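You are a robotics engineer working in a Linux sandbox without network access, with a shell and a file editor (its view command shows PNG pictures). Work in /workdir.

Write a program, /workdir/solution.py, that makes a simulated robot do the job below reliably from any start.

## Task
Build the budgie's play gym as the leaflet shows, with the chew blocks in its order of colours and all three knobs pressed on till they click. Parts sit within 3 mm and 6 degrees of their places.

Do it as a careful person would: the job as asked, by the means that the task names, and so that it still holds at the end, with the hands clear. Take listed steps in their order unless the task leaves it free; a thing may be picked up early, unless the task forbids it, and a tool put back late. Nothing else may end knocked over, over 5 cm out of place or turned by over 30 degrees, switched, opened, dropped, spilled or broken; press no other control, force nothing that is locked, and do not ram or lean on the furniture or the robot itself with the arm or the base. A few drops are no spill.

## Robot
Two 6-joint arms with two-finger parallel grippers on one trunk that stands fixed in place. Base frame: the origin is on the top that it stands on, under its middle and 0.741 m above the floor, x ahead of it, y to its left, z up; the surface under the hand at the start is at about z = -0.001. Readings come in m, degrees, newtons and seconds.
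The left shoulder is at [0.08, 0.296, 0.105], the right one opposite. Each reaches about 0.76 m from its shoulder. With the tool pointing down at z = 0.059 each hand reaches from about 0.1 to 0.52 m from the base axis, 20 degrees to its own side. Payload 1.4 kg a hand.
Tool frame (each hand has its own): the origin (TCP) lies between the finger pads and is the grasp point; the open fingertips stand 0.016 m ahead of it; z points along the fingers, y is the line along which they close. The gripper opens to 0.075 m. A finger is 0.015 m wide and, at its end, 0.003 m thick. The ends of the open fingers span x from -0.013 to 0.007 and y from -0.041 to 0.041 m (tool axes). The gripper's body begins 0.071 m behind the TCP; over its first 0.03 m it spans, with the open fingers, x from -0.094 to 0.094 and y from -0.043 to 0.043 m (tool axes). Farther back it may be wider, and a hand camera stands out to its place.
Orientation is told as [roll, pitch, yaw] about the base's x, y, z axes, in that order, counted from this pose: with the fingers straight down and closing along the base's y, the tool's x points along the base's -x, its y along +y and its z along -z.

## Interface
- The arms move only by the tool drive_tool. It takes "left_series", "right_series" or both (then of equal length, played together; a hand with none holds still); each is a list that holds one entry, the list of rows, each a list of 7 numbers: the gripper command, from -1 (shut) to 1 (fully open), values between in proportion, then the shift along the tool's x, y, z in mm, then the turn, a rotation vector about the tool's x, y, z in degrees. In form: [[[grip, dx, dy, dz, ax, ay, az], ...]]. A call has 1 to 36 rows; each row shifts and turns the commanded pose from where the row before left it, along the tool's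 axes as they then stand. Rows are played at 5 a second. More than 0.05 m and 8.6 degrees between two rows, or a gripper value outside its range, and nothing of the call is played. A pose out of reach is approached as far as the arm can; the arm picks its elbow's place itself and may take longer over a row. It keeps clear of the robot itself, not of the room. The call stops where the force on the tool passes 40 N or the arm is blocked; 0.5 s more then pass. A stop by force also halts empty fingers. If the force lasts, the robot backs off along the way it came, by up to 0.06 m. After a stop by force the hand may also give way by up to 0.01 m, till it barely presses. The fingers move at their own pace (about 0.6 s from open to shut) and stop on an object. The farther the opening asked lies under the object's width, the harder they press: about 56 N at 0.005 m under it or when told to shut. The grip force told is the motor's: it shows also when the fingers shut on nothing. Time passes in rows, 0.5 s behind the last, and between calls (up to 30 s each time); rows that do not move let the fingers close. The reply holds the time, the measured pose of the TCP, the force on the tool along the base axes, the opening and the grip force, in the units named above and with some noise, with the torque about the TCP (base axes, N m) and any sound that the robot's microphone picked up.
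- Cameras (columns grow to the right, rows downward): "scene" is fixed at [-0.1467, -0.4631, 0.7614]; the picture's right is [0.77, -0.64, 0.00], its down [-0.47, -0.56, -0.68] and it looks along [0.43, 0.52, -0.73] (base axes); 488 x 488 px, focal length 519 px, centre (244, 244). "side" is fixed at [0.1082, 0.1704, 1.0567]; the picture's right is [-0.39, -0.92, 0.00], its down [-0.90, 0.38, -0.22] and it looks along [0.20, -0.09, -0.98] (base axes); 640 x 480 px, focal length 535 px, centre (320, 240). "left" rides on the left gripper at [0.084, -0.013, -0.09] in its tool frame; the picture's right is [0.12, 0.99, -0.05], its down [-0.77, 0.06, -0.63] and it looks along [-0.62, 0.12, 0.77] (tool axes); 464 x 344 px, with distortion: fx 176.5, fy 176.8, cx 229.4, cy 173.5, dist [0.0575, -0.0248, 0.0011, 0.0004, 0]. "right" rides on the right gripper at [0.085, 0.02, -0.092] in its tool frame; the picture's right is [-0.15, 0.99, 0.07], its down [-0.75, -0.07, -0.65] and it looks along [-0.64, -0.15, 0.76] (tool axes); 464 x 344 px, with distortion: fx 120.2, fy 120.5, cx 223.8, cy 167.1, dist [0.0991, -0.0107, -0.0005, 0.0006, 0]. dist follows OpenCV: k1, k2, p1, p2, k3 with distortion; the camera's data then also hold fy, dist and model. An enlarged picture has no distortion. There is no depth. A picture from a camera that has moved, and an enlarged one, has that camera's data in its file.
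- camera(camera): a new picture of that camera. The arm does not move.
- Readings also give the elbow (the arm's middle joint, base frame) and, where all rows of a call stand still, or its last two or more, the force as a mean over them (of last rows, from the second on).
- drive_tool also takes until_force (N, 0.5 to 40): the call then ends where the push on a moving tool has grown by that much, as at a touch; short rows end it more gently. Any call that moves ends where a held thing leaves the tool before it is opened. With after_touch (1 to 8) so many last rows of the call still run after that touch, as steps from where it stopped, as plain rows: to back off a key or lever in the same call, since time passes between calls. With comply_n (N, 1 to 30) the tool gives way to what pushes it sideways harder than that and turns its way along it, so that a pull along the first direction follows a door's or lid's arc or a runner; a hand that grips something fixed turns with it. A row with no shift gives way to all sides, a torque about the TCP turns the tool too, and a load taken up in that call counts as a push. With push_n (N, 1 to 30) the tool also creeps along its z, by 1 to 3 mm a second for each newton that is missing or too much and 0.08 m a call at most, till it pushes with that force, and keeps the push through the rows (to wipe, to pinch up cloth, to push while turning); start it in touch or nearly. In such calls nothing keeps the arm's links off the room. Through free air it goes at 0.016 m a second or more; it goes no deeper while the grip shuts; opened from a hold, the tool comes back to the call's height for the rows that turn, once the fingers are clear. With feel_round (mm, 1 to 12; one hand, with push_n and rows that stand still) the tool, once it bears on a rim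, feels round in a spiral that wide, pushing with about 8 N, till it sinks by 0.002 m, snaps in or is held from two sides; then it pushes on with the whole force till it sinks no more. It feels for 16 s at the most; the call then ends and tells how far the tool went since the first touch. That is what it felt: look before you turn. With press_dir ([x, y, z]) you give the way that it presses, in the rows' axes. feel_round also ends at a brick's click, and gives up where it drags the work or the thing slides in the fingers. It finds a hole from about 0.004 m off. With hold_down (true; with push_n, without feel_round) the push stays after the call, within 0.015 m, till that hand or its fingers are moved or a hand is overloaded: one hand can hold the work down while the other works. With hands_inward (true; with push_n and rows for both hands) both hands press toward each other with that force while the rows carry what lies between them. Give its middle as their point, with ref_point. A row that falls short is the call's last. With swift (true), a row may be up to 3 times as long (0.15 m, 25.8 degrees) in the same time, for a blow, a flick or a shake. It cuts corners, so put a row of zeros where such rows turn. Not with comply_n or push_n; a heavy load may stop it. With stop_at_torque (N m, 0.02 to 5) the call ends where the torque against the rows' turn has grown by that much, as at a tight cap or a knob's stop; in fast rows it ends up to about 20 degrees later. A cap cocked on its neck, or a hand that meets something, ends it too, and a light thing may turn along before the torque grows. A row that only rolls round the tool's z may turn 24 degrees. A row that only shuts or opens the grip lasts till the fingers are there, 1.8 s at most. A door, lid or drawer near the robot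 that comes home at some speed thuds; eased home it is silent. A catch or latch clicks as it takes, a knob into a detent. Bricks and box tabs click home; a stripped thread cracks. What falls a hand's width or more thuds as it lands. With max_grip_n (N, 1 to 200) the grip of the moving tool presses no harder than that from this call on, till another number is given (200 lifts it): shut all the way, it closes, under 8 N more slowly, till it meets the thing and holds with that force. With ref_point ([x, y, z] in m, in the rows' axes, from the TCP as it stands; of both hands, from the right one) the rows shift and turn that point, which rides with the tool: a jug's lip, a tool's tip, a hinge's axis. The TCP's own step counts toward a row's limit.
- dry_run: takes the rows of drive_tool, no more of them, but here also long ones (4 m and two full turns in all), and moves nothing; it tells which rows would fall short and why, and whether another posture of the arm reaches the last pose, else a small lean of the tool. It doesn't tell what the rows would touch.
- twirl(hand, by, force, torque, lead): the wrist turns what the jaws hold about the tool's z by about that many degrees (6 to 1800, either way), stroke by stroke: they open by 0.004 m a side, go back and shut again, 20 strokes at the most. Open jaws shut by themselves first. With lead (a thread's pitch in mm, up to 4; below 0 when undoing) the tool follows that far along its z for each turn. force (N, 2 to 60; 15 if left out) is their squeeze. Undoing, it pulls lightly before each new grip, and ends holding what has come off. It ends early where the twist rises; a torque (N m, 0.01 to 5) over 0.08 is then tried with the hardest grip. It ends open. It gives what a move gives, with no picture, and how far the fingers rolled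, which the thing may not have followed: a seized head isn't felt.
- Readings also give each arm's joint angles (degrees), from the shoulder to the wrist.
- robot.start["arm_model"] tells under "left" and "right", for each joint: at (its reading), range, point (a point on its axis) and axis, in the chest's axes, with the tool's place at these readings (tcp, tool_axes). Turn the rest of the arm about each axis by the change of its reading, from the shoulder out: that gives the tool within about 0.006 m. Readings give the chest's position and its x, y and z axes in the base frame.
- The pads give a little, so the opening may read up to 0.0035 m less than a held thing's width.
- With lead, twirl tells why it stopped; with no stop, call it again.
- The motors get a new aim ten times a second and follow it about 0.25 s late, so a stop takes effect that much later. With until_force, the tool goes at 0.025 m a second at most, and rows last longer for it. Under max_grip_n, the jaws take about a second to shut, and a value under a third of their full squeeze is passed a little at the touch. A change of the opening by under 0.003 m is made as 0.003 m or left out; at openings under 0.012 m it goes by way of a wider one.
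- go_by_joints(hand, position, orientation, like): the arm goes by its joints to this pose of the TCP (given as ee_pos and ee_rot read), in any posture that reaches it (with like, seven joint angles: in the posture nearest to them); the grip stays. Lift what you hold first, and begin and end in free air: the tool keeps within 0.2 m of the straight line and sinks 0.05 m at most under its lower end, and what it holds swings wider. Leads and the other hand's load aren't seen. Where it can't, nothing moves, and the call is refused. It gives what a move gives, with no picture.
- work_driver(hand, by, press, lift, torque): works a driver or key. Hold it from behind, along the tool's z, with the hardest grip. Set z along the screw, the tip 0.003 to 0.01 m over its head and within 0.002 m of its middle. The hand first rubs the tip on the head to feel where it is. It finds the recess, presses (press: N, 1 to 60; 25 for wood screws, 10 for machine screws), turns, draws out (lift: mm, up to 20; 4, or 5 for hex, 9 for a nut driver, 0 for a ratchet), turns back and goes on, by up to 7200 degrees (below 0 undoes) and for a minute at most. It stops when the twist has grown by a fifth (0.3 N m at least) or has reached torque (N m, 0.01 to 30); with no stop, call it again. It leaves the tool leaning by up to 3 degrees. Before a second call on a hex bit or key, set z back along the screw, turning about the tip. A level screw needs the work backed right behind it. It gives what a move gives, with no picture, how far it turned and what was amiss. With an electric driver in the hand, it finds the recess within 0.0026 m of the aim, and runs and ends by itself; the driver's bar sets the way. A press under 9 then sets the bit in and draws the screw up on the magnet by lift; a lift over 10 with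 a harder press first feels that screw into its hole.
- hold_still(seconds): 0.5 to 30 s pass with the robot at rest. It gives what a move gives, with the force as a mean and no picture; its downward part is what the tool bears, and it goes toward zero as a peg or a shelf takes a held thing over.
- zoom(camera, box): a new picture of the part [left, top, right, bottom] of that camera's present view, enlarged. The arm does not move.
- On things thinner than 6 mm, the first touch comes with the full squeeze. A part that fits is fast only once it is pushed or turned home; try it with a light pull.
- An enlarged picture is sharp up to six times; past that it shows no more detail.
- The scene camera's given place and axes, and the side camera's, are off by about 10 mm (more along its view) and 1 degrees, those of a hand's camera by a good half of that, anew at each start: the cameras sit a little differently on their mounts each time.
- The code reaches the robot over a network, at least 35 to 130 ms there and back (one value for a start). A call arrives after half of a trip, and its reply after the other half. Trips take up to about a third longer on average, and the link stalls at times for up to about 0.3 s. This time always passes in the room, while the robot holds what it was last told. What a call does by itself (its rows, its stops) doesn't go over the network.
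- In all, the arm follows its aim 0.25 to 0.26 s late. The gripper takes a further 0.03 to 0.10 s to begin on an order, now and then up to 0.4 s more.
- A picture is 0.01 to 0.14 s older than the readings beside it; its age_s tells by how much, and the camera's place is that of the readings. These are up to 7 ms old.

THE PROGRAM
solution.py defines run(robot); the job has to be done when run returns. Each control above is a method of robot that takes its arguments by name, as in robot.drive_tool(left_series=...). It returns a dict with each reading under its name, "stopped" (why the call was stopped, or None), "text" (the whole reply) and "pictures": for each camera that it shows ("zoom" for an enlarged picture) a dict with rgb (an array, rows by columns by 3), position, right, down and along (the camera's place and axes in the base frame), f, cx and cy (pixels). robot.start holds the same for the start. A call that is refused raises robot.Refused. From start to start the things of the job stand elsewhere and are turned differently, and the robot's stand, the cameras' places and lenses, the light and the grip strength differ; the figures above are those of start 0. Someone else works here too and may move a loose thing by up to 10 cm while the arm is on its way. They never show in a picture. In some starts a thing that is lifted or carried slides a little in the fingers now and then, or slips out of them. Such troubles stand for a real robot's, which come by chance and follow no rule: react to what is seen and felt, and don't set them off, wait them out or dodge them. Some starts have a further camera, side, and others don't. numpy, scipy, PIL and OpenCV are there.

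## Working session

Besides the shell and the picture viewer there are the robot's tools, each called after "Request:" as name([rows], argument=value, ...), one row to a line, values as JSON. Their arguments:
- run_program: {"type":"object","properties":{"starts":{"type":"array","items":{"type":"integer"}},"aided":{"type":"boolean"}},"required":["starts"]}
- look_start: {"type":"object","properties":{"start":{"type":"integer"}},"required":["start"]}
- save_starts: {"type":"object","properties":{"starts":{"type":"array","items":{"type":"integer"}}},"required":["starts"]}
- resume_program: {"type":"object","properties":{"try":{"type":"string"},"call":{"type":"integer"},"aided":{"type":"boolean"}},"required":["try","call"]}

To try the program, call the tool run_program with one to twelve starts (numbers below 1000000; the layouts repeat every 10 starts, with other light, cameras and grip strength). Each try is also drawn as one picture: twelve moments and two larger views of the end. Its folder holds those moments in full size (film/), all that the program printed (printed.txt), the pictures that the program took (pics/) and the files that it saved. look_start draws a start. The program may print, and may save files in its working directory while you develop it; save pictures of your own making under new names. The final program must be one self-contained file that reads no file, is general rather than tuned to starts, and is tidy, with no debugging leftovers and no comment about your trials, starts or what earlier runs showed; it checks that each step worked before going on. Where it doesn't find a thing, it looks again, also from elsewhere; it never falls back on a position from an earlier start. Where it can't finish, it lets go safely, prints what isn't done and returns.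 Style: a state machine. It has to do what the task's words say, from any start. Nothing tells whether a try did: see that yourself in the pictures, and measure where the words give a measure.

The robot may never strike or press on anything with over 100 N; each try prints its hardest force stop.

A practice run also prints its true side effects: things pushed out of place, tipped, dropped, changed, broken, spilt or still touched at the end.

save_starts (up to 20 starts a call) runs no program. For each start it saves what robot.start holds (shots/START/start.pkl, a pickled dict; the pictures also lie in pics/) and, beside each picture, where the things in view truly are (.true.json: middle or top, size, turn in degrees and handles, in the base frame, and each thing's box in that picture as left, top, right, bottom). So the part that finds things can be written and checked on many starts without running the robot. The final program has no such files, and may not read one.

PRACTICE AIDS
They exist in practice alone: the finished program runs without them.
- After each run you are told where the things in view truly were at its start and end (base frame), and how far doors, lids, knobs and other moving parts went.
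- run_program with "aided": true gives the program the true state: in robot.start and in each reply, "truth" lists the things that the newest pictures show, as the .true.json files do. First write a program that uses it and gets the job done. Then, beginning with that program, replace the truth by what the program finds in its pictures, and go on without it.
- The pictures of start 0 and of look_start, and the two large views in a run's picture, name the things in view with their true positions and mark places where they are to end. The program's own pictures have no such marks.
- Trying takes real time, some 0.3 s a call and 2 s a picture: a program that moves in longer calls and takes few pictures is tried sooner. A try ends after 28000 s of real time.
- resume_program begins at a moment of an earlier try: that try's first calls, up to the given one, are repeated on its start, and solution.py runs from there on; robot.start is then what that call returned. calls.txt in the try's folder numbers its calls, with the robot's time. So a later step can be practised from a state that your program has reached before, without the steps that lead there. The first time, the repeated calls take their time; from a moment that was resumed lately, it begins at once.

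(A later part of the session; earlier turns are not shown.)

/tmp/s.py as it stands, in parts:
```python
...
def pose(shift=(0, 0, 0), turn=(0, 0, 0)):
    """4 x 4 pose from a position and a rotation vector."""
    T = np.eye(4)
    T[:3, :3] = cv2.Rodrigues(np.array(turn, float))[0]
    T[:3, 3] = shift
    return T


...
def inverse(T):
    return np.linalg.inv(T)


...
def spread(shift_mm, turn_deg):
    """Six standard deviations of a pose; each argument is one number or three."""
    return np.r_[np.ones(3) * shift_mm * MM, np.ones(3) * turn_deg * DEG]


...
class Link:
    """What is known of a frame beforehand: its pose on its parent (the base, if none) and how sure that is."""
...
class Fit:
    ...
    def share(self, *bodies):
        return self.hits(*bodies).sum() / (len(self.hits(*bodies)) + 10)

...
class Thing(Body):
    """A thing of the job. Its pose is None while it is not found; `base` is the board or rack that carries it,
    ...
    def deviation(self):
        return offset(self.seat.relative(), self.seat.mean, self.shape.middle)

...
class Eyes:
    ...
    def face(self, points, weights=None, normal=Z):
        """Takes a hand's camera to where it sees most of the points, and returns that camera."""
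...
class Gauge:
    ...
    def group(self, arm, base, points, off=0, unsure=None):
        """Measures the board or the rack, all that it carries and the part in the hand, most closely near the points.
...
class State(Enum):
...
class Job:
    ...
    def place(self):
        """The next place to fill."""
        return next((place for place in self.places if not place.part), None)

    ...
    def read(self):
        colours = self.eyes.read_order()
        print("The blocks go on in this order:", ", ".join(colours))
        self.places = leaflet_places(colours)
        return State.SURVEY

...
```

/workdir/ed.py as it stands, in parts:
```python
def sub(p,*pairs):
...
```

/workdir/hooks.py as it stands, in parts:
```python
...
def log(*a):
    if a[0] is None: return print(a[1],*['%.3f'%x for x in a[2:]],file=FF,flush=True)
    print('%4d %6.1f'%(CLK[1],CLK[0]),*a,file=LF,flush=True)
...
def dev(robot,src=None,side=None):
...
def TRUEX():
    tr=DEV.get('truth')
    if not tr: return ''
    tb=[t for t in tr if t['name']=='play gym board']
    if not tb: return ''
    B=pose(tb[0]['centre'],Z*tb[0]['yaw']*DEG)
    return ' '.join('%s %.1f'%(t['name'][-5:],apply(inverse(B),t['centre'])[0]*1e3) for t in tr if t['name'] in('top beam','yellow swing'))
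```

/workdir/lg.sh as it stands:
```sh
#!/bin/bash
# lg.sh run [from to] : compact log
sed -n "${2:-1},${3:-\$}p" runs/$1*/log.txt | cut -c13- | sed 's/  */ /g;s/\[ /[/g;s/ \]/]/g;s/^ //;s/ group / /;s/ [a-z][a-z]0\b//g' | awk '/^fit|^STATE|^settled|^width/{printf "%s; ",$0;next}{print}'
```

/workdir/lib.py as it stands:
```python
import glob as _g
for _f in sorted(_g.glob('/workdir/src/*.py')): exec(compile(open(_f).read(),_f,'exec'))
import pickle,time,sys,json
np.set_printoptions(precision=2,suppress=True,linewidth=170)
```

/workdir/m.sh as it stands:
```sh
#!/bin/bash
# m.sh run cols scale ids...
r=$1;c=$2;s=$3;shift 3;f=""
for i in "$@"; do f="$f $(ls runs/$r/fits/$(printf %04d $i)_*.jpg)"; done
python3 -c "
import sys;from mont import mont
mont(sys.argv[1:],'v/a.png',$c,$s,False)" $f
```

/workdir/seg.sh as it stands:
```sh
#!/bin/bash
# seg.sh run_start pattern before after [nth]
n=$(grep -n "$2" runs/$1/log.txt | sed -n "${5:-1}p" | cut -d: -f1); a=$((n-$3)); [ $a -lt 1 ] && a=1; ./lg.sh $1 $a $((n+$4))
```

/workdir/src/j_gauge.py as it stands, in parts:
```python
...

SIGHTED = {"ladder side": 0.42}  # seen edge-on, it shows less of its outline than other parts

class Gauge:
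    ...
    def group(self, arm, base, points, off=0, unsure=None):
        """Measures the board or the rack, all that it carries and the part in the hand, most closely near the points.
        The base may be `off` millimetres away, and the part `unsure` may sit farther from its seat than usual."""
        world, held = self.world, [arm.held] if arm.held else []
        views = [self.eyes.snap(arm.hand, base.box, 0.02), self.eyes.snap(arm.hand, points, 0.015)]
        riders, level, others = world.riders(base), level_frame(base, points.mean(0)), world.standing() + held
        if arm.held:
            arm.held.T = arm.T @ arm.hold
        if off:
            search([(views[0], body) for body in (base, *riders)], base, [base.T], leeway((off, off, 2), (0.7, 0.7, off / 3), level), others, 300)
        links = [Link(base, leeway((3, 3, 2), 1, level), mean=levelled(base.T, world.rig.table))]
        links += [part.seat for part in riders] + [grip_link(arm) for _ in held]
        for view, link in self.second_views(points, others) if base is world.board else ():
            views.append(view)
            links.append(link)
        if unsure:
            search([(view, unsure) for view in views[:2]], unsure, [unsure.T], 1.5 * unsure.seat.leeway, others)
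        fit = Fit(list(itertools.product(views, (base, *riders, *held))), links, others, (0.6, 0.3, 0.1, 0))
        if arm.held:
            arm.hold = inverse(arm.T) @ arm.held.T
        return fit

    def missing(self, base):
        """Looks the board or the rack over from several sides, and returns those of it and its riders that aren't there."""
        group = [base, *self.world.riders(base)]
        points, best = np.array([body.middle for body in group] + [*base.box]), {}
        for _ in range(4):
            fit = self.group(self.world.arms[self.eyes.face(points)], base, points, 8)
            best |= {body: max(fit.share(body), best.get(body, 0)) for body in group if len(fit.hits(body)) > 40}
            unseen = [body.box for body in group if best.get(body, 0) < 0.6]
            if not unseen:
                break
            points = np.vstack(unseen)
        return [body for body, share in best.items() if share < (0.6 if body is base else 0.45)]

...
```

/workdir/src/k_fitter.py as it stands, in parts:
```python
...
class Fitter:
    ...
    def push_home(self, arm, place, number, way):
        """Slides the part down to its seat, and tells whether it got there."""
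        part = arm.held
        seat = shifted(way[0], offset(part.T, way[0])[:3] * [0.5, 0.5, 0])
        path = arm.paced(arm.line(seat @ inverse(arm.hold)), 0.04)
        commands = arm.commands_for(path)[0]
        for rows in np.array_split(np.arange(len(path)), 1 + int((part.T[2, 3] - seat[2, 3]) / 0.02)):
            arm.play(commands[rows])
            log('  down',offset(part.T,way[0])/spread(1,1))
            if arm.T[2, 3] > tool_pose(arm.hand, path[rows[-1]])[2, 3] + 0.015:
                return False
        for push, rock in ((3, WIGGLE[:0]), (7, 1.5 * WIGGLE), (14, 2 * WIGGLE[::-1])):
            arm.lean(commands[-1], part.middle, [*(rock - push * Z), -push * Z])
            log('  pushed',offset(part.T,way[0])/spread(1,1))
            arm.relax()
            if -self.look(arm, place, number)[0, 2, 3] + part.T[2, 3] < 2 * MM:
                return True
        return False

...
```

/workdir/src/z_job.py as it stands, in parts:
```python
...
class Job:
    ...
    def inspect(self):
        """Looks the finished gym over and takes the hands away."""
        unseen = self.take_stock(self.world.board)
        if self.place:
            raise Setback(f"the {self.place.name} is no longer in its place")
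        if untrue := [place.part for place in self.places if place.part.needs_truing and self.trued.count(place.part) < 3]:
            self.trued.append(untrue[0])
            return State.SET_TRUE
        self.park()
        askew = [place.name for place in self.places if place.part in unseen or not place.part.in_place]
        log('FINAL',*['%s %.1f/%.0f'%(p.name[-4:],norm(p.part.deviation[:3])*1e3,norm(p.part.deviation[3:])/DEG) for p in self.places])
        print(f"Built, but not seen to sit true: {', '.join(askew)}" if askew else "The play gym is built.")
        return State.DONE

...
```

```bash
cd /workdir && ./seg.sh 037_start174 "STATE INSPECT" 10 80 1 | cut -c1-420
```

```text
seen [0.9 1.78 1.17 -0.28 -0.48 -0.83] T[1. -1. -1.] 20
stage [1, 0] [-1.64 -1.19 1.11 0.56 0.24 -0.8]
fit 288 bo91 si77 si74 ru64 ru88 ru81 po86 po86 kn92 kn95 bl27 bl65 bl38 bl74 be82 kn86 sw72; seen [1.35 1.78 0.93 -0.28 -0.4 -1.25] T[0. -0. -0.] 20
stage [1, 0] [-1.66 -0.62 1.02 0.49 0.35 -1.2]
MOVED yellow swing [425. 202. 139.] 6 by 21
MOVED top beam [432. 197. 180.] 0 by 15
fit 289 bo91 si72 si78 ru76 ru84 ru80 po90 po55 kn94 kn18 bl60 bl63 bl23 bl81 be28 cu95 kn86 sw70; sits 0.70 [-2.15 -0.2 0.69 0.02 -0.13 -0.13] T[0. -1. -1.] 0
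STATE CHOOSE ck971; STATE INSPECT ; fit 290 bo95 si74 si69 ru69 ru76 ru74 po85 po83 kn85 kn84 bl79 bl74 bl71 bl90 be73 cu97 kn93 sw73; fit 291 bo93 si60 si80 ru42 ru79 ru46 po76 po86 kn86 bl85 bl88 bl80 bl92 be80 cu97 kn97 sw72; fit 292 bo95 si71 si81 ru26 ru75 ru36 po79 po89 kn92 bl77 bl87 bl78 bl92 be73 cu97 kn96 sw65; fit 293 bo95 si69 si64 ru51 ru78 ru46 po40 po83 kn88 bl80 bl87 bl81 bl90 be71 cu97 kn97 sw62; STA
fit 294 bo90 si60 si68 ru58 ru73 ru64 kn91 bl87 bl83 bl69 bl86 po68 be76 cu94 kn78 sw28; moved [0.05 1.98 -0.46 0.17 -0.42 0.56]
fit 295 bo82 si67 si73 ru64 ru74 ru60 po26 kn92 bl81 bl77 bl56 bl79 po83 be72 cu86 sw32; moved [0.92 -0.49 -0.14 0.12 -0.12 -0.67]
STATE INSPECT ; fit 296 bo94 si69 si63 ru72 ru80 ru74 po86 po77 kn88 kn85 bl76 bl78 bl76 bl85 be71 cu98 kn95 sw63; fit 297 bo96 si61 si75 ru71 ru82 ru82 po84 po78 kn89 bl78 bl85 bl78 bl90 be78 cu98 kn97 sw64; fit 298 bo94 si77 ru19 ru80 ru34 po82 po79 kn86 bl78 bl87 bl81 bl91 be78 cu97 kn97 sw62; fit 299 bo92 si66 si77 ru68 ru79 ru60 po89 bl79 bl85 bl76 bl88 cu97 kn97 sw72; STATE SET_TRUE ; touch 3.8246518548370405 l
fit 300 bo84 si76 si74 ru74 ru85 ru72 po91 po88 kn87 kn94 bl5 bl57 be77 cu94 kn86 sw69; moved [0.7 3.42 0.3 0.08 -0.06 0.61]
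fit 301 bo89 si73 si76 ru77 ru84 ru75 po88 po91 kn57 kn94 bl50 be84 cu94 kn85 sw61; moved [-0.04 -3. 0.7 -0.09 0.15 -0.34]
fit 302 bo90 si73 si74 ru75 ru85 ru79 po90 po91 kn95 bl5 bl55 be81 cu94 kn85 sw67; moved [-0.2 0.1 -0.21 -0.12 -0.32 -0.01]
centring -2.5 -45.0 [-2.35 -0.24 0.45 0.12 -0.03 -0.03] [-0.08 0.03 -0.68 -0.02 -0.01 0.13] T[0. -1. -0.] 0 beam -45.0 swing -46.4
fit 303 bo86 si77 si74 ru77 ru85 ru75 po88 po89 kn94 bl3 bl48 bl45 bl67 be81 cu93 kn85 sw67; moved [-0.26 -0.2 0.09 -0.04 0.02 -0.06]
centring -2.5 -44.9 [-2.27 -0.28 0.44 0.17 -0.04 -0.1] [-0.51 -1.64 -0.28 -0.6 0.18 0.12] T[0. -1. -0.] 0 beam -45.0 swing -46.4
fit 304 bo86 si76 si76 ru78 ru86 ru72 po89 po89 kn95 bl7 bl62 bl61 bl74 be79 cu94 kn85 sw69; moved [-0.28 -0.48 0.29 0.11 0.14 0.04]
centring -2.5 -44.5 [-1.84 -0.34 0.48 -0. -0.01 -0.03] [-0.61 -2.73 0.24 -1.3 0.18 0.13] T[1. -1. 1.] 0 beam -44.1 swing -46.4
fit 305 bo84 si74 si75 ru74 ru86 ru77 po86 po90 kn94 bl17 bl66 bl69 bl83 be80 cu95 kn85 sw54; moved [-0.3 -0.47 -0.08 -0.45 0.3 -0.33]
centring -3.3 -43.3 [-1.49 -0.02 0.23 -0.2 -0.63 -0.3] [-1.22 -4.96 0.89 -1.7 0.04 0.22] T[-1. -3. 1.] 0 beam -42.8 swing -42.8
fit 306 bo81 si72 si76 ru78 ru87 ru75 po87 po87 kn93 bl13 bl60 bl56 bl84 be80 cu95 kn88 sw45; moved [-0.77 -2.04 -0.1 0.03 -0.17 -0.12]
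centring -1.5 -43.1 [0.5 0.08 0.02 -0.07 -0.54 -0.43] [-0.98 -5.7 2.09 -2.64 0.37 0.1] T[-1. -4. 1.] 1 beam -42.3 swing -41.0
fit 307 bo89 si74 si72 ru76 ru86 ru76 po86 po91 kn92 bl32 bl62 bl57 bl88 be78 cu95 kn90 sw45; moved [-0.28 -0.8 0.14 0.42 -0.93 0.27]
centring -0.8 -42.8 [1.56 0.39 0.28 0.6 0.24 -0.21] [-0.6 -6.1 2.92 -3.73 1.43 -0.37] T[-1. -4. 1.] 1 beam -42.3 swing -38.8
fit 308 bo88 si75 si72 ru74 ru86 ru75 po87 po91 kn93 bl61 bl62 bl57 bl88 be79 cu95 kn90 sw44; moved [0.17 -0.82 -0.42 -0.38 0.44 -0.34]
centring -0.0 -42.9 [2.17 0.71 -0.05 0.39 -0.27 -0.52] [-0.98 -5.78 3.08 -3.36 1. -0.03] T[-2. -4. 1.] 1 beam -42.3 swing -38.8
STATE INSPECT ; fit 309 bo95 si69 si68 ru70 ru79 ru70 po86 po82 kn86 kn88 bl63 bl72 bl80 bl88 be77 cu98 kn94 sw62; fit 310 bo93 si73 si67 ru64 ru81 ru61 po50 po80 bl79 bl85 bl85 bl90 cu97 kn94 sw78; fit 311 bo94 si69 si74 ru67 ru79 ru59 po86 kn84 bl73 bl83 bl84 bl90 be77 cu97 kn96 sw49; fit 312 bo96 si72 ru81 kn91 bl79 bl83 bl71 bl91 be75 cu98 kn97 sw36; FINAL side 0.3/0 side 0.0/0 rung 0.0/0 rung 0.0/0 rung 0.7/0 po
```

```bash
cd /workdir && ./m.sh 037_start174 4 0.8 304 308 309 310 311 312 && cat src/c_vision.py | sed -n 95,324p
```

```text
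    def mask(self, colour):
        if colour not in self.masks:
            first, last, pale, deep = self.palette[colour]
            hue, saturation, value = self.hsv
            mask = ((hue - first) % 360 <= last - first) & (saturation >= pale) & (saturation <= deep) & (value > 0.07)
            if colour == "white":
                grey = value * (1 - saturation)
                mask &= (grey > min(1.3 * np.median(grey), 0.6)) & ((saturation < 0.15) | (np.abs(hue - 124) > 46))
            self.masks[colour] = mask.astype(np.uint8)
        return self.masks[colour]

    def edge_gaps(self, colour):
        """For each slant of an edge, every pixel's distance to the next such edge that borders on the colour."""
        if colour not in self.gaps:
            contrast = 0.5 * np.log(self.tone + 0.04)
            gx, gy = cv2.Sobel(contrast, -1, 1, 0), cv2.Sobel(contrast, -1, 0, 1)
            edges = cv2.Canny((gx * 125).astype(np.int16), (gy * 125).astype(np.int16), 18, 40, L2gradient=True) > 0
            if colour:
                edges &= cv2.dilate(self.mask(colour), np.ones((5, 5), np.uint8)) > 0
            slant = np.arctan2(2 * (gx * gy).sum(2), (gx * gx - gy * gy).sum(2)) / (2 * np.pi) * SLANTS
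            self.gaps[colour] = np.stack([np.minimum(cv2.distanceTransform(
                (~(edges & (np.abs((slant - k + SLANTS / 2) % SLANTS - SLANTS / 2) < 0.95))).astype(np.uint8),
                cv2.DIST_L2, 3), 250).astype(np.uint8) for k in range(SLANTS)])
        return self.gaps[colour]


def sample(image, pixels):
    return cv2.remap(image, pixels.astype(np.float32), None, cv2.INTER_LINEAR, borderMode=cv2.BORDER_REPLICATE)


@dataclass
class Outline:
    """Points on the edges that a body shows in a view."""
    points: np.ndarray
    pixels: np.ndarray
    normals: np.ndarray
    depth: np.ndarray
    rim: np.ndarray
    shown: float  # the share of the whole outline that nothing else hides


def outline(view, body, others=(), count=250):
    shape, to_camera = body.shape, inverse(view.T) @ body.T
    facing = np.einsum("ekj,ej->ek", shape.faces, inverse(to_camera)[:3, 3] - shape.start) > 0
    rim = facing[:, 0] != facing[:, 1]
    edges = np.flatnonzero(rim | (facing[:, 0] & shape.crease))
    start = view.pixels(apply(to_camera, shape.start[edges]))
    run = view.pixels(apply(to_camera, shape.start[edges] + shape.run[edges])) - start
    ends = np.r_[0, np.cumsum(norm(run) * (view.inside(start, -20) & view.inside(start + run, -20)))]
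    marks = np.arange(1, ends[-1], max(ends[-1] / count, 2))
    k = np.searchsorted(ends, marks) - 1
    points = shape.start[edges[k]] + ((marks - ends[k]) / np.diff(ends)[k])[:, None] * shape.run[edges[k]]
    seen = apply(to_camera, points)
    pixels, normals = view.pixels(seen), unit(run[k, ::-1] * [1, -1])
    outward = view.pixels(apply(to_camera, points + 0.1 * MM * shape.faces[edges[k]].sum(1))) - pixels
    normals *= np.where((outward * normals).sum(1) < 0, -1, 1)[:, None]
    eye, others = view.T[:3, 3], [other for other in (*view.blockers, *others) if other is not body]
    whole = ~hidden_by([body], eye, apply(body.T, points), -1.1 * MM - body.margin)
    keep = whole & view.inside(pixels)
    keep[keep] = ~hidden_by(others, eye, apply(body.T, points[keep]))
    shown = keep.sum() / max(whole.sum(), 1) * view.inside(start, -20).mean()
    return Outline(points[keep], pixels[keep], normals[keep], seen[keep, 2], rim[edges[k]][keep], shown)


def edge_offsets(view, line, colour, reach):
    """For each outline point: the offset along its normal to the likeliest edge, and how clear that edge is."""
    half = int(np.ceil(reach.max())) + 3
    steps = np.arange(-half, half + 0.1, 0.5)
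    track = line.pixels[:, None] + steps[:, None] * line.normals[:, None]
    aside = 1.2 * (line.normals[:, ::-1] * [1, -1])[:, None]
    left, middle, right = (sample(view.tone, track + k * aside) for k in (-1, 0, 1))
    across = norm((left + middle + right)[:, 3:] - (left + middle + right)[:, :-3]) / 4.5
    along = norm((right - left)[:, 1:-2] + (right - left)[:, 2:-1]) / 4.8
    steps = steps[2:-3] + 0.25
    before, peak, after = across[:, :-2], across[:, 1:-1], across[:, 2:]
    level = 2 * (middle[:, 2:-3].mean(2) + 0.04)
    strength = np.maximum((peak - 1.5 * along[:, 1:-1]) / level - 0.012, 0) * (peak >= before) * (peak > after)
    clarity = strength / (strength + 0.04)
    if colour:
        tinted = cv2.dilate(sample(view.mask(colour), track - 2 * line.normals[:, None]), np.ones((1, 5), np.uint8))
        either = cv2.dilate(tinted, np.ones((1, 9), np.uint8), anchor=(0, 0))
        clarity = clarity * (0.3 + 0.7 * np.where(line.rim[:, None], tinted, either)[:, 2:-3])
    best = np.arange(len(peak)), (clarity * np.maximum(1 - (steps / (reach[:, None] + 1)) ** 2, 0) ** 2).argmax(1)
    fine = (before - after)[best] / np.minimum((before - 2 * peak + after)[best], -1e-6) / 4
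    return steps[best[1]] + np.clip(fine, -0.25, 0.25), clarity[best] * (best[1] > 0)


@dataclass
class Link:
    """What is known of a frame beforehand: its pose on its parent (the base, if none) and how sure that is."""
    frame: Frame
    leeway: np.ndarray
    parent: Frame = None
    mean: np.ndarray = None

    def __post_init__(self):
        if self.mean is None:
            self.mean = self.relative()

    def relative(self):
        return inverse(self.parent.T) @ self.frame.T if self.parent else self.frame.T


class Fit:
    """Moves the linked frames till the bodies' outlines lie on the edges in the views."""

    def __init__(self, pairs, links, others=(), stages=(2.0, 1.0, 0.5, 0.2, 0.0)):
        self.pairs, self.links, self.others = pairs, links, others
        self.slots = {link.frame: slice(6 * i, 6 * i + 6) for i, link in enumerate(links)}
        prior = self.priors()[0]
        doubt = np.linalg.inv(prior.T @ prior)
        for stage in stages:
            self.matches = [match for pair in pairs if (match := self.match(*pair, doubt * stage ** 2))]
            for _ in range(3):
                self.step()

    def priors(self):
        J, errors = np.zeros((6 * len(self.links),) * 2), []
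        for link in self.links:
            rows, weight = self.slots[link.frame], inverse(link.leeway)
            J[rows, rows] = weight
            if link.parent in self.slots:
                J[rows, self.slots[link.parent]] = -weight @ adjoint(inverse(link.relative()))
            errors.append(weight @ twist(inverse(link.relative()) @ link.mean))
        return J, np.concatenate(errors)

    def slopes(self, view, body, line):
        """The outline's pixels, and how they move along their normals as each frame moves."""
        to_camera = inverse(view.T) @ body.T
        seen = apply(to_camera, line.points)
        pull = np.c_[line.normals, -(line.normals * seen[:, :2]).sum(1) / seen[:, 2]] * view.f / seen[:, 2:]
        pull = pull @ to_camera[:3, :3]
        own = np.c_[pull, np.cross(line.points, pull)]
        J = np.zeros((len(seen), 6 * len(self.links)))
        if body in self.slots:
            J[:, self.slots[body]] += own
        if view.frame in self.slots:
            J[:, self.slots[view.frame]] -= own @ adjoint(inverse(body.T) @ view.frame.T)
        return view.pixels(seen), J

    def match(self, view, body, doubt):
        line = outline(view, body, self.others)
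        if len(line.points) < 8:
            return None
        J = self.slopes(view, body, line)[1]
        noise = np.hypot(0.85 if body.name == "leaflet" else 0.35, 0.15 * MM * view.f / line.depth)
        reach = np.clip(np.sqrt(np.einsum("ij,jk,ik->i", J, doubt, J)) + 3 * noise, 1.5, 22)
        offsets, clarity = edge_offsets(view, line, body.colour, reach)
        return view, body, line, line.pixels + offsets[:, None] * line.normals, clarity, noise, reach

    def step(self):
        J, errors = self.priors()
        H, g = J.T @ J, J.T @ errors
        self.support = {}
        for view, body, line, found, clarity, noise, reach in self.matches:
            pixels, J = self.slopes(view, body, line)
            errors = ((found - pixels) * line.normals).sum(1)
            weights = clarity / (1 + (errors / (0.5 * reach)) ** 2) ** 2 / noise ** 2 * 0.15
            H, g = H + J.T @ (weights[:, None] * J), g + J.T @ (weights * errors)
            self.support[view, body] = (np.abs(errors) < 0.5 + 2 * noise) & (clarity > 0.2)
        self.covariance = np.linalg.inv(H)
        change = self.covariance @ g
        for frame, rows in self.slots.items():
            frame.T = frame.T @ pose(change[rows][:3], change[rows][3:])

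    def hits(self, *bodies):
        """For each point of the bodies' outlines that the views show, whether it lies on an edge."""
        return np.concatenate([[], *(hit for (_, body), hit in self.support.items() if body in bodies)])

    def share(self, *bodies):
        return self.hits(*bodies).sum() / (len(self.hits(*bodies)) + 10)

    def lacks(self, body):
        """Whether the body should show in the views and does not."""
        return len(self.hits(body)) > 60 and self.hits(body).mean() < 0.38

    def doubt(self, frame, point):
        """The standard deviation of a point of a frame along its worst direction."""
        J, rows = adjoint(pose(-point))[:3], self.slots[frame]
        return np.sqrt(np.linalg.eigvalsh(J @ self.covariance[rows, rows] @ J.T)[-1])


def search(pairs, frame, starts, room, others=(), count=500, depth=np.zeros(3)):
    """Tries many poses of a frame around the starts and leaves it at the best. They spread by the leeway `room`
    and along the base frame's vector `depth`. Unless it is the camera's frame, the bodies move along with it."""

    def move_to(T):
        frame.T = T
        for body, seat in seats.items():
            body.T = T @ seat

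    def lines_at(T):
        move_to(T)
        lines = [(view, body, outline(view, body, others, 70)) for view, body in pairs]
        return [entry for entry in lines if len(entry[2].points) >= 8]

    def misfit(poses, lines, blur):
        total, points = np.full(len(poses), 6.0), 10
        for view, body, line in lines:
            to_camera = inverse(view.T) @ poses @ seats[body] if seats else inverse(poses @ view.mount) @ body.T
            pixels = view.pixels(apply(to_camera, line.points))
            if (view, body) not in scatter:
                scatter[view, body] = np.median(norm(pixels - pixels[0]))
            tolerance = np.clip(blur * scatter[view, body], 2.5, 30)
            slant = np.rint(np.arctan2(line.normals[:, 1], line.normals[:, 0]) / np.pi * SLANTS).astype(int) % SLANTS
            at = np.clip(np.rint(pixels), 0, view.size - 1).astype(int)
            gaps = np.minimum(view.edge_gaps(body.colour)[slant, at[..., 1], at[..., 0]] / tolerance, 1)
            total, points = total + np.where(view.inside(pixels, 0), gaps, 0.8).sum(1), points + len(slant)
        return total / points

    seats = {body: inverse(frame.T) @ body.T for view, body in pairs if view.frame is not frame}
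    scatter, free = {}, np.r_[room.any(0), depth.any()]
    tips = [(1.0, T, T, np.zeros(7)) for T in starts]
    for width, keep in ((1.0, 8), (0.35, 5), (0.15, 3), (0.06, 2), (0.025, 1)):
        tried = []
        for _, _, origin, away in tips:
            number = count * max(1, 6 // len(tips)) if width == 1 else 200
            aways = away + np.vstack([np.zeros(7), CHANCE.normal(size=(number, 7)) * free * width])
            poses = origin @ nudges(aways[:, :6] @ room.T)
            poses[:, :3, 3] += aways[:, 6:] * depth
            costs = misfit(poses, lines_at(poses[0]), 0.35 * width) + 0.004 * (aways ** 2).sum(1)
            tried += [(costs[i], poses[i], origin, aways[i]) for i in np.argsort(costs)[:max(1, keep // len(tips))]]
        tips = sorted(tried, key=lambda tip: tip[0])[:keep]
    move_to(tips[0][1])


def camera_pose(picture):
    T = pose(picture["position"])
    T[:3, :3] = Rotation.from_matrix(np.c_[picture["right"], picture["down"], picture["along"]]).as_matrix()
    return T
```

View /workdir/v/a.png

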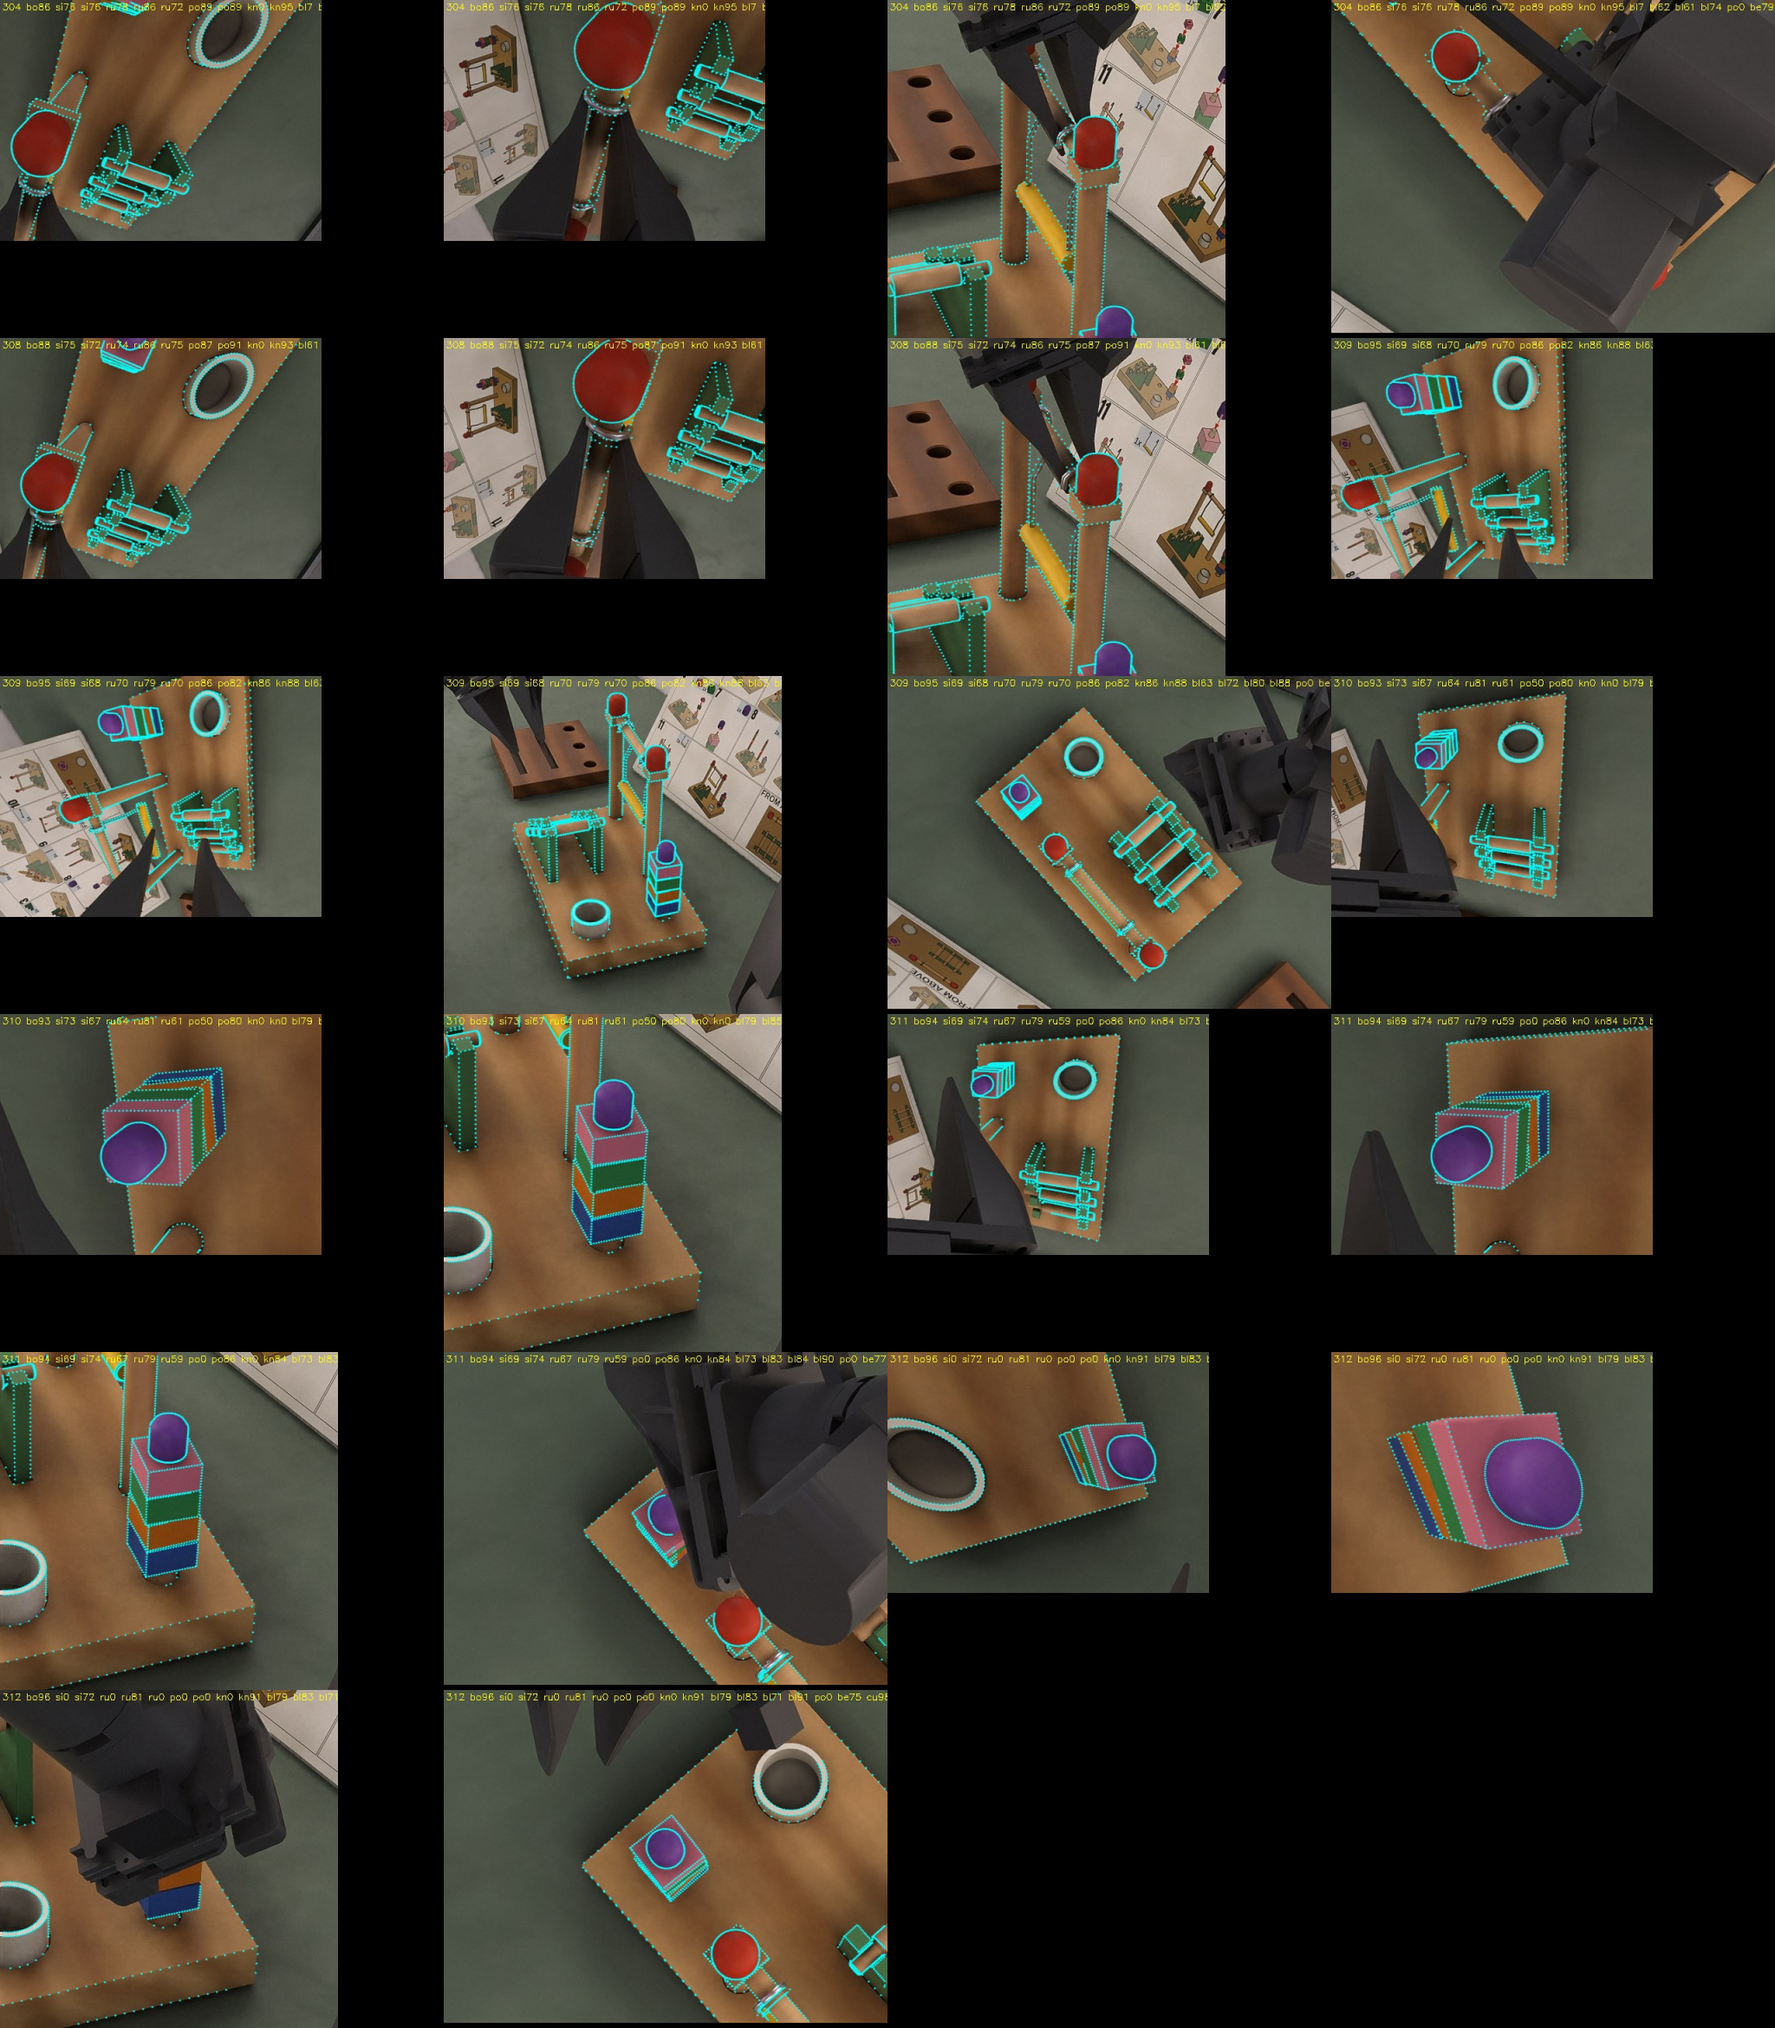

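```bash
cd /workdir && grep -n "def snap" -A22 src/h_eyes.py; grep -n "def face" -B28 -A22 src/h_eyes.py; cat ed.py
```

```text
38:    def snap(self, camera, points=None, pad=0.0):
39-        """A new picture, enlarged to the points with so much room around them."""
40-        frame, arm, size = self.frames[camera], self.arms.get(camera), self.lenses[camera]["rgb"].shape[1::-1]
41-        frame.T, mount = (arm.T, arm.mount) if arm else (self.fixed_pose(camera), UPRIGHT)
42-        middle, half = np.full(2, 0.5), 0.5
43-        if points is not None:
44-            around = (np.reshape(points, (-1, 1, 3)) + pad * unit(CUBE)).reshape(-1, 3)
45-            pixels = np.clip(self.raw_pixels(camera, apply(inverse(frame.T @ mount), around)), 0, 1)
46-            half = max(np.ptp(pixels, axis=0).max() / 2, 1 / 12)
47-            middle = np.clip((pixels.min(0) + pixels.max(0)) / 2, half, 1 - half)
48-        box = np.rint(np.r_[(middle - half) * size, (middle + half) * size]).astype(int)
49-        picture = self.robot.zoom(camera=camera, box=box.tolist())["pictures"]["zoom"]
50-        if arm:
51-            arm.reading = joints_for(camera, camera_pose(picture) @ inverse(arm.told_mount))
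52-            frame.T = arm.T
53-        blockers = [body for other in self.arms.values() for body in (other.gripper(other.T) if other is arm else other.bodies())]
54-        return View(picture, self.palettes[camera], frame, mount, blockers + FIXTURES)
55-
56-    def sighting_poses(self, arm, points, normal=Z, count=1500):
57-        """Free postures of an arm, and how well its camera would see each point of a surface from each."""
58-        low, high = np.array([[-100, -45, 55, 30, -35, -80], [100, 45, 150, 84, 35, 80]]) * DEG
59-        q = CHANCE.uniform(low, high, (8 * count, 6))
60-        T = tool_pose(arm.hand, q)
43-        if points is not None:
44-            around = (np.reshape(points, (-1, 1, 3)) + pad * unit(CUBE)).reshape(-1, 3)
45-            pixels = np.clip(self.raw_pixels(camera, apply(inverse(frame.T @ mount), around)), 0, 1)
46-            half = max(np.ptp(pixels, axis=0).max() / 2, 1 / 12)
47-            middle = np.clip((pixels.min(0) + pixels.max(0)) / 2, half, 1 - half)
48-        box = np.rint(np.r_[(middle - half) * size, (middle + half) * size]).astype(int)
49-        picture = self.robot.zoom(camera=camera, box=box.tolist())["pictures"]["zoom"]
50-        if arm:
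51-            arm.reading = joints_for(camera, camera_pose(picture) @ inverse(arm.told_mount))
52-            frame.T = arm.T
53-        blockers = [body for other in self.arms.values() for body in (other.gripper(other.T) if other is arm else other.bodies())]
54-        return View(picture, self.palettes[camera], frame, mount, blockers + FIXTURES)
55-
56-    def sighting_poses(self, arm, points, normal=Z, count=1500):
57-        """Free postures of an arm, and how well its camera would see each point of a surface from each."""
58-        low, high = np.array([[-100, -45, 55, 30, -35, -80], [100, 45, 150, 84, 35, 80]]) * DEG
59-        q = CHANCE.uniform(low, high, (8 * count, 6))
60-        T = tool_pose(arm.hand, q)
61-        q = q[(T[:, 2, 2] < -0.7) & (T[:, 2, 3] > 0.09) & (T[:, 2, 3] < 0.32) & (T[:, 0, 3] > 0.03) & (np.abs(T[:, 1, 3]) < 0.5)][:count]
62-        cameras = tool_pose(arm.hand, q) @ arm.mount
63-        seen = apply(inverse(cameras), points)
64-        shown = (np.abs(self.raw_pixels(arm.hand, seen) - 0.5) < 0.44).all(-1) & (seen[..., 1] < 0.02 * seen[..., 2])
65-        sight = shown * np.minimum(0.36 / norm(seen), 1) ** 2 * np.clip(unit(cameras[:, None, :3, 3] - points) @ normal / 0.65, 0, 1) ** 2
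66-        useful = np.argsort(-sight.sum(1))[:count // 2]
67-        gaps, heights = self.world.gaps(arm, q[useful], arm.width, self.world.surroundings(arm), True)
68-        free = useful[(gaps > 0.035) & (heights > 0.08)]
69-        return q[free], sight[free]
70-
71:    def face(self, points, weights=None, normal=Z):
72-        """Takes a hand's camera to where it sees most of the points, and returns that camera."""
73-        weights, offers = np.ones(len(points)) if weights is None else weights, []
74-        for arm in [arm for arm in self.arms.values() if not arm.held]:
75-            postures, sight = self.sighting_poses(arm, points, normal)
76-            ease = 1 / (1 + 0.3 * norm((postures - arm.q) * JOINT_REACH))
77-            for i in np.argsort(-sight @ weights * ease)[:60:5]:
78-                eye = (tool_pose(arm.hand, postures[i]) @ arm.mount)[:3, 3]
79-                hidden = hidden_by(self.world.standing() + FIXTURES, eye, points + 0.01 * unit(eye - points))
80-                offers.append((sight[i] * ~hidden @ weights * ease[i], arm, postures[i]))
81-        if not offers:
82-            raise Setback("no hand's camera can get a view")
83-        _, arm, q = max(offers, key=lambda offer: offer[0])
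84-        self.world.go(arm, q)
85-        return arm.hand
86-
87-    def spots(self, view, thing, on_board):
88-        """Places where the picture shows a patch of the thing's colour and size that nothing known accounts for."""
89-        mask, eye, board = view.mask(thing.colour or "wood").copy(), view.T[:3, 3], self.world.board
90-        rows, columns = mask.nonzero()
91-        height = apply(thing.kind.rests[0], thing.kind.anchor)[2]
92-        ground = view.on_level(np.c_[columns, rows], self.rig.table + min(height, 0.02))
93-        known = self.world.standing([thing] if thing.colour in ("wood", "rack", None) else [thing, board])
def sub(p,*pairs):
    import glob
    p=glob.glob('/workdir/src/'+p+'*')[0];s=open(p).read()
    for a,b in zip(pairs[::2],pairs[1::2]):
        if '…' in a:
            x,y=a.split('…');i=s.index(x);j=s.index(y,i+len(x))+len(y);s=s[:i]+b+s[j:]
        else:
            assert a in s,(p,a)
            s=s.replace(a,b)
    open(p,'w').write(s)
```

```bash
cd /workdir && cat > e1.py <<'E'
from ed import sub
sub('j','''        fit = Fit(list(itertools.product(views, (base, *riders, *held))), links, others, (0.6, 0.3, 0.1, 0))
        if arm.held:
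            arm.hold = inverse(arm.T) @ arm.held.T
        return fit
''','''        fit = Fit(list(itertools.product(views, (base, *riders, *held))), links, others, (0.6, 0.3, 0.1, 0))
        for swing in (part for part in riders if part.name == "swing"):
            trace_swing(swing, views, others)
            fit = Fit(fit.pairs, links, others, (0.1, 0))
        if arm.held:
            arm.hold = inverse(arm.T) @ arm.held.T
        return fit

    def examine(self, base, points):
        """Takes a camera to where it sees points on the board or the rack, and measures there."""
        return self.group(self.world.arms[self.eyes.face(points)], base, points, 8)
''',
'''            fit = self.group(self.world.arms[self.eyes.face(points)], base, points, 8)
            best |=''','''            fit = self.examine(base, points)
            best |=''',
'''SIGHTED = {''','''def trace_swing(swing, views, others):
    """Seeks the swing step by step along its beam, since a fit takes hold of its thin wires only from close by."""
    pairs, start, found = [(view, swing) for view in views], swing.T, []
    for slide in np.arange(-9, 10, 1.5):
        swing.T = start @ pose(slide * MM * X)
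        found.append((Fit(pairs, [Link(swing, PLAY["swing"])], others, (0.2, 0)).share(swing) - abs(slide) / 500, swing.T))
    swing.T = max(found, key=lambda entry: entry[0])[1]


SIGHTED = {''')
sub('z','''        if untrue := [place.part for place in self.places if place.part.needs_truing and self.trued.count(place.part) < 3]:
            self.trued.append(untrue[0])
            return State.SET_TRUE
''','''        for name in ("block", "swing"):
            parts = [part for part in self.world.parts if part.name == name]
            self.gauge.examine(self.world.board, np.vstack([part.box for part in parts]))
            log('  examined',*[p.deviation/spread(1,1) for p in parts],TRUEX())
            if untrue := [part for part in parts if part.needs_truing and self.trued.count(part) < 4]:
                self.trued.append(untrue[0])
                return State.SET_TRUE
''')
sub('k','''        """Slides the part down to its seat, and tells whether it got there."""
        part = arm.held
''','''        """Slides the part down to its seat, and tells whether it got there. A block settles the last bit by itself."""
        part = arm.held
''',
'''part.T[2, 3] < 2 * MM:
                return True''','''part.T[2, 3] < (4.5 if part.name == "block" and push > 3 else 2) * MM:
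                return True''')
E
python3 e1.py && cat > solution.py <<'E'
exec(open('/workdir/lib.py').read());exec(open('/workdir/hooks.py').read())
Thing.needs_truing=property(lambda s: s.name == "block" and abs(s.deviation[5]) > 2.3 * DEG or s.name == "swing" and abs(s.deviation[0]) > 1.0 * MM)
def run(robot): dev(robot,('037',{174:971}))
E
ls runs/037_start174/ck*
```

```text
runs/037_start174/ck117.pkl
runs/037_start174/ck165.pkl
runs/037_start174/ck205.pkl
runs/037_start174/ck250.pkl
runs/037_start174/ck286.pkl
runs/037_start174/ck326.pkl
runs/037_start174/ck374.pkl
runs/037_start174/ck415.pkl
runs/037_start174/ck447.pkl
runs/037_start174/ck494.pkl
runs/037_start174/ck540.pkl
runs/037_start174/ck577.pkl
runs/037_start174/ck611.pkl
runs/037_start174/ck664.pkl
runs/037_start174/ck723.pkl
runs/037_start174/ck791.pkl
runs/037_start174/ck847.pkl
runs/037_start174/ck894.pkl
runs/037_start174/ck908.pkl
runs/037_start174/ck971.pkl
```

Request:
resume_program(try="037_start174", call=971, aided=true)

```text
start 174: the program ran to its end; ended at 1623 s after 429 calls; force stops 0; side effects: none; picture: runs/038_start174/film.png
truly, at the start (base frame, m): play gym board middle [0.36, 0.182, 0.009], turned -116.0 degrees; swing post middle [0.59, 0.502, 0.096], turned 13.0 degrees; swing post middle [0.564, 0.448, 0.096], turned 25.0 degrees; top beam middle [0.519, 0.202, 0.0], turned 85.0 degrees; yellow swing middle [0.359, -0.195, 0.003], turned -76.0 degrees; ladder side middle [0.514, 0.472, 0.048], turned 64.0 degrees; ladder side middle [0.469, 0.493, 0.048], turned 64.0 degrees; ladder rung middle [0.282, -0.005, 0.0], turned -97.0 degrees; ladder rung middle [0.256, -0.042, 0.0], turned -117.0 degrees; ladder rung middle [0.24, -0.089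, 0.0], turned -95.0 degrees; chew post middle [0.538, 0.394, 0.058], turned 115.0 degrees; blue chew block middle [0.443, -0.081, 0.003], turned -137.0 degrees; orange chew block middle [0.345, -0.081, 0.003], turned 157.0 degrees; green chew block middle [0.464, 0.083, 0.003], turned 153.0 degrees; pink chew block middle [0.501, -0.151, 0.003], turned 70.0 degrees; treat cup middle [0.134, 0.158, 0.011], turned -12.0 degrees
truly, at the end (base frame, m): play gym board middle [0.36, 0.182, 0.009], turned -116.0 degrees; swing post middle [0.401, 0.134, 0.1], turned -2.0 degrees; swing post middle [0.463, 0.26, 0.1], turned -49.0 degrees; top beam middle [0.432, 0.197, 0.18], turned 64.0 degrees; yellow swing middle [0.432, 0.195, 0.138], turned -116.0 degrees; ladder side middle [0.327, 0.259, 0.054], turned -116.0 degrees; ladder side middle [0.381, 0.233, 0.054], turned -116.0 degrees; ladder rung middle [0.338, 0.213, 0.089], turned -116.0 degrees; ladder rung middle [0.369, 0.278, 0.041], turned -116.0 degrees; ladder rung middle [0.354, 0.246, 0.065], turned -116.0 degrees; chew post middle [0.357, 0.072, 0.062], turned 75.0 degrees; blue chew block middle [0.357, 0.072, 0.047], turned -116.0 degrees; orange chew block middle [0.357, 0.071, 0.065], turned 154.0 degrees; green chew block middle [0.357, 0.071, 0.083], turned 153.0 degrees; pink chew block middle [0.357, 0.072, 0.101], turned 153.0 degrees; treat cup middle [0.281, 0.117, 0.029], turned -44.0 degrees
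The play gym is built.
```

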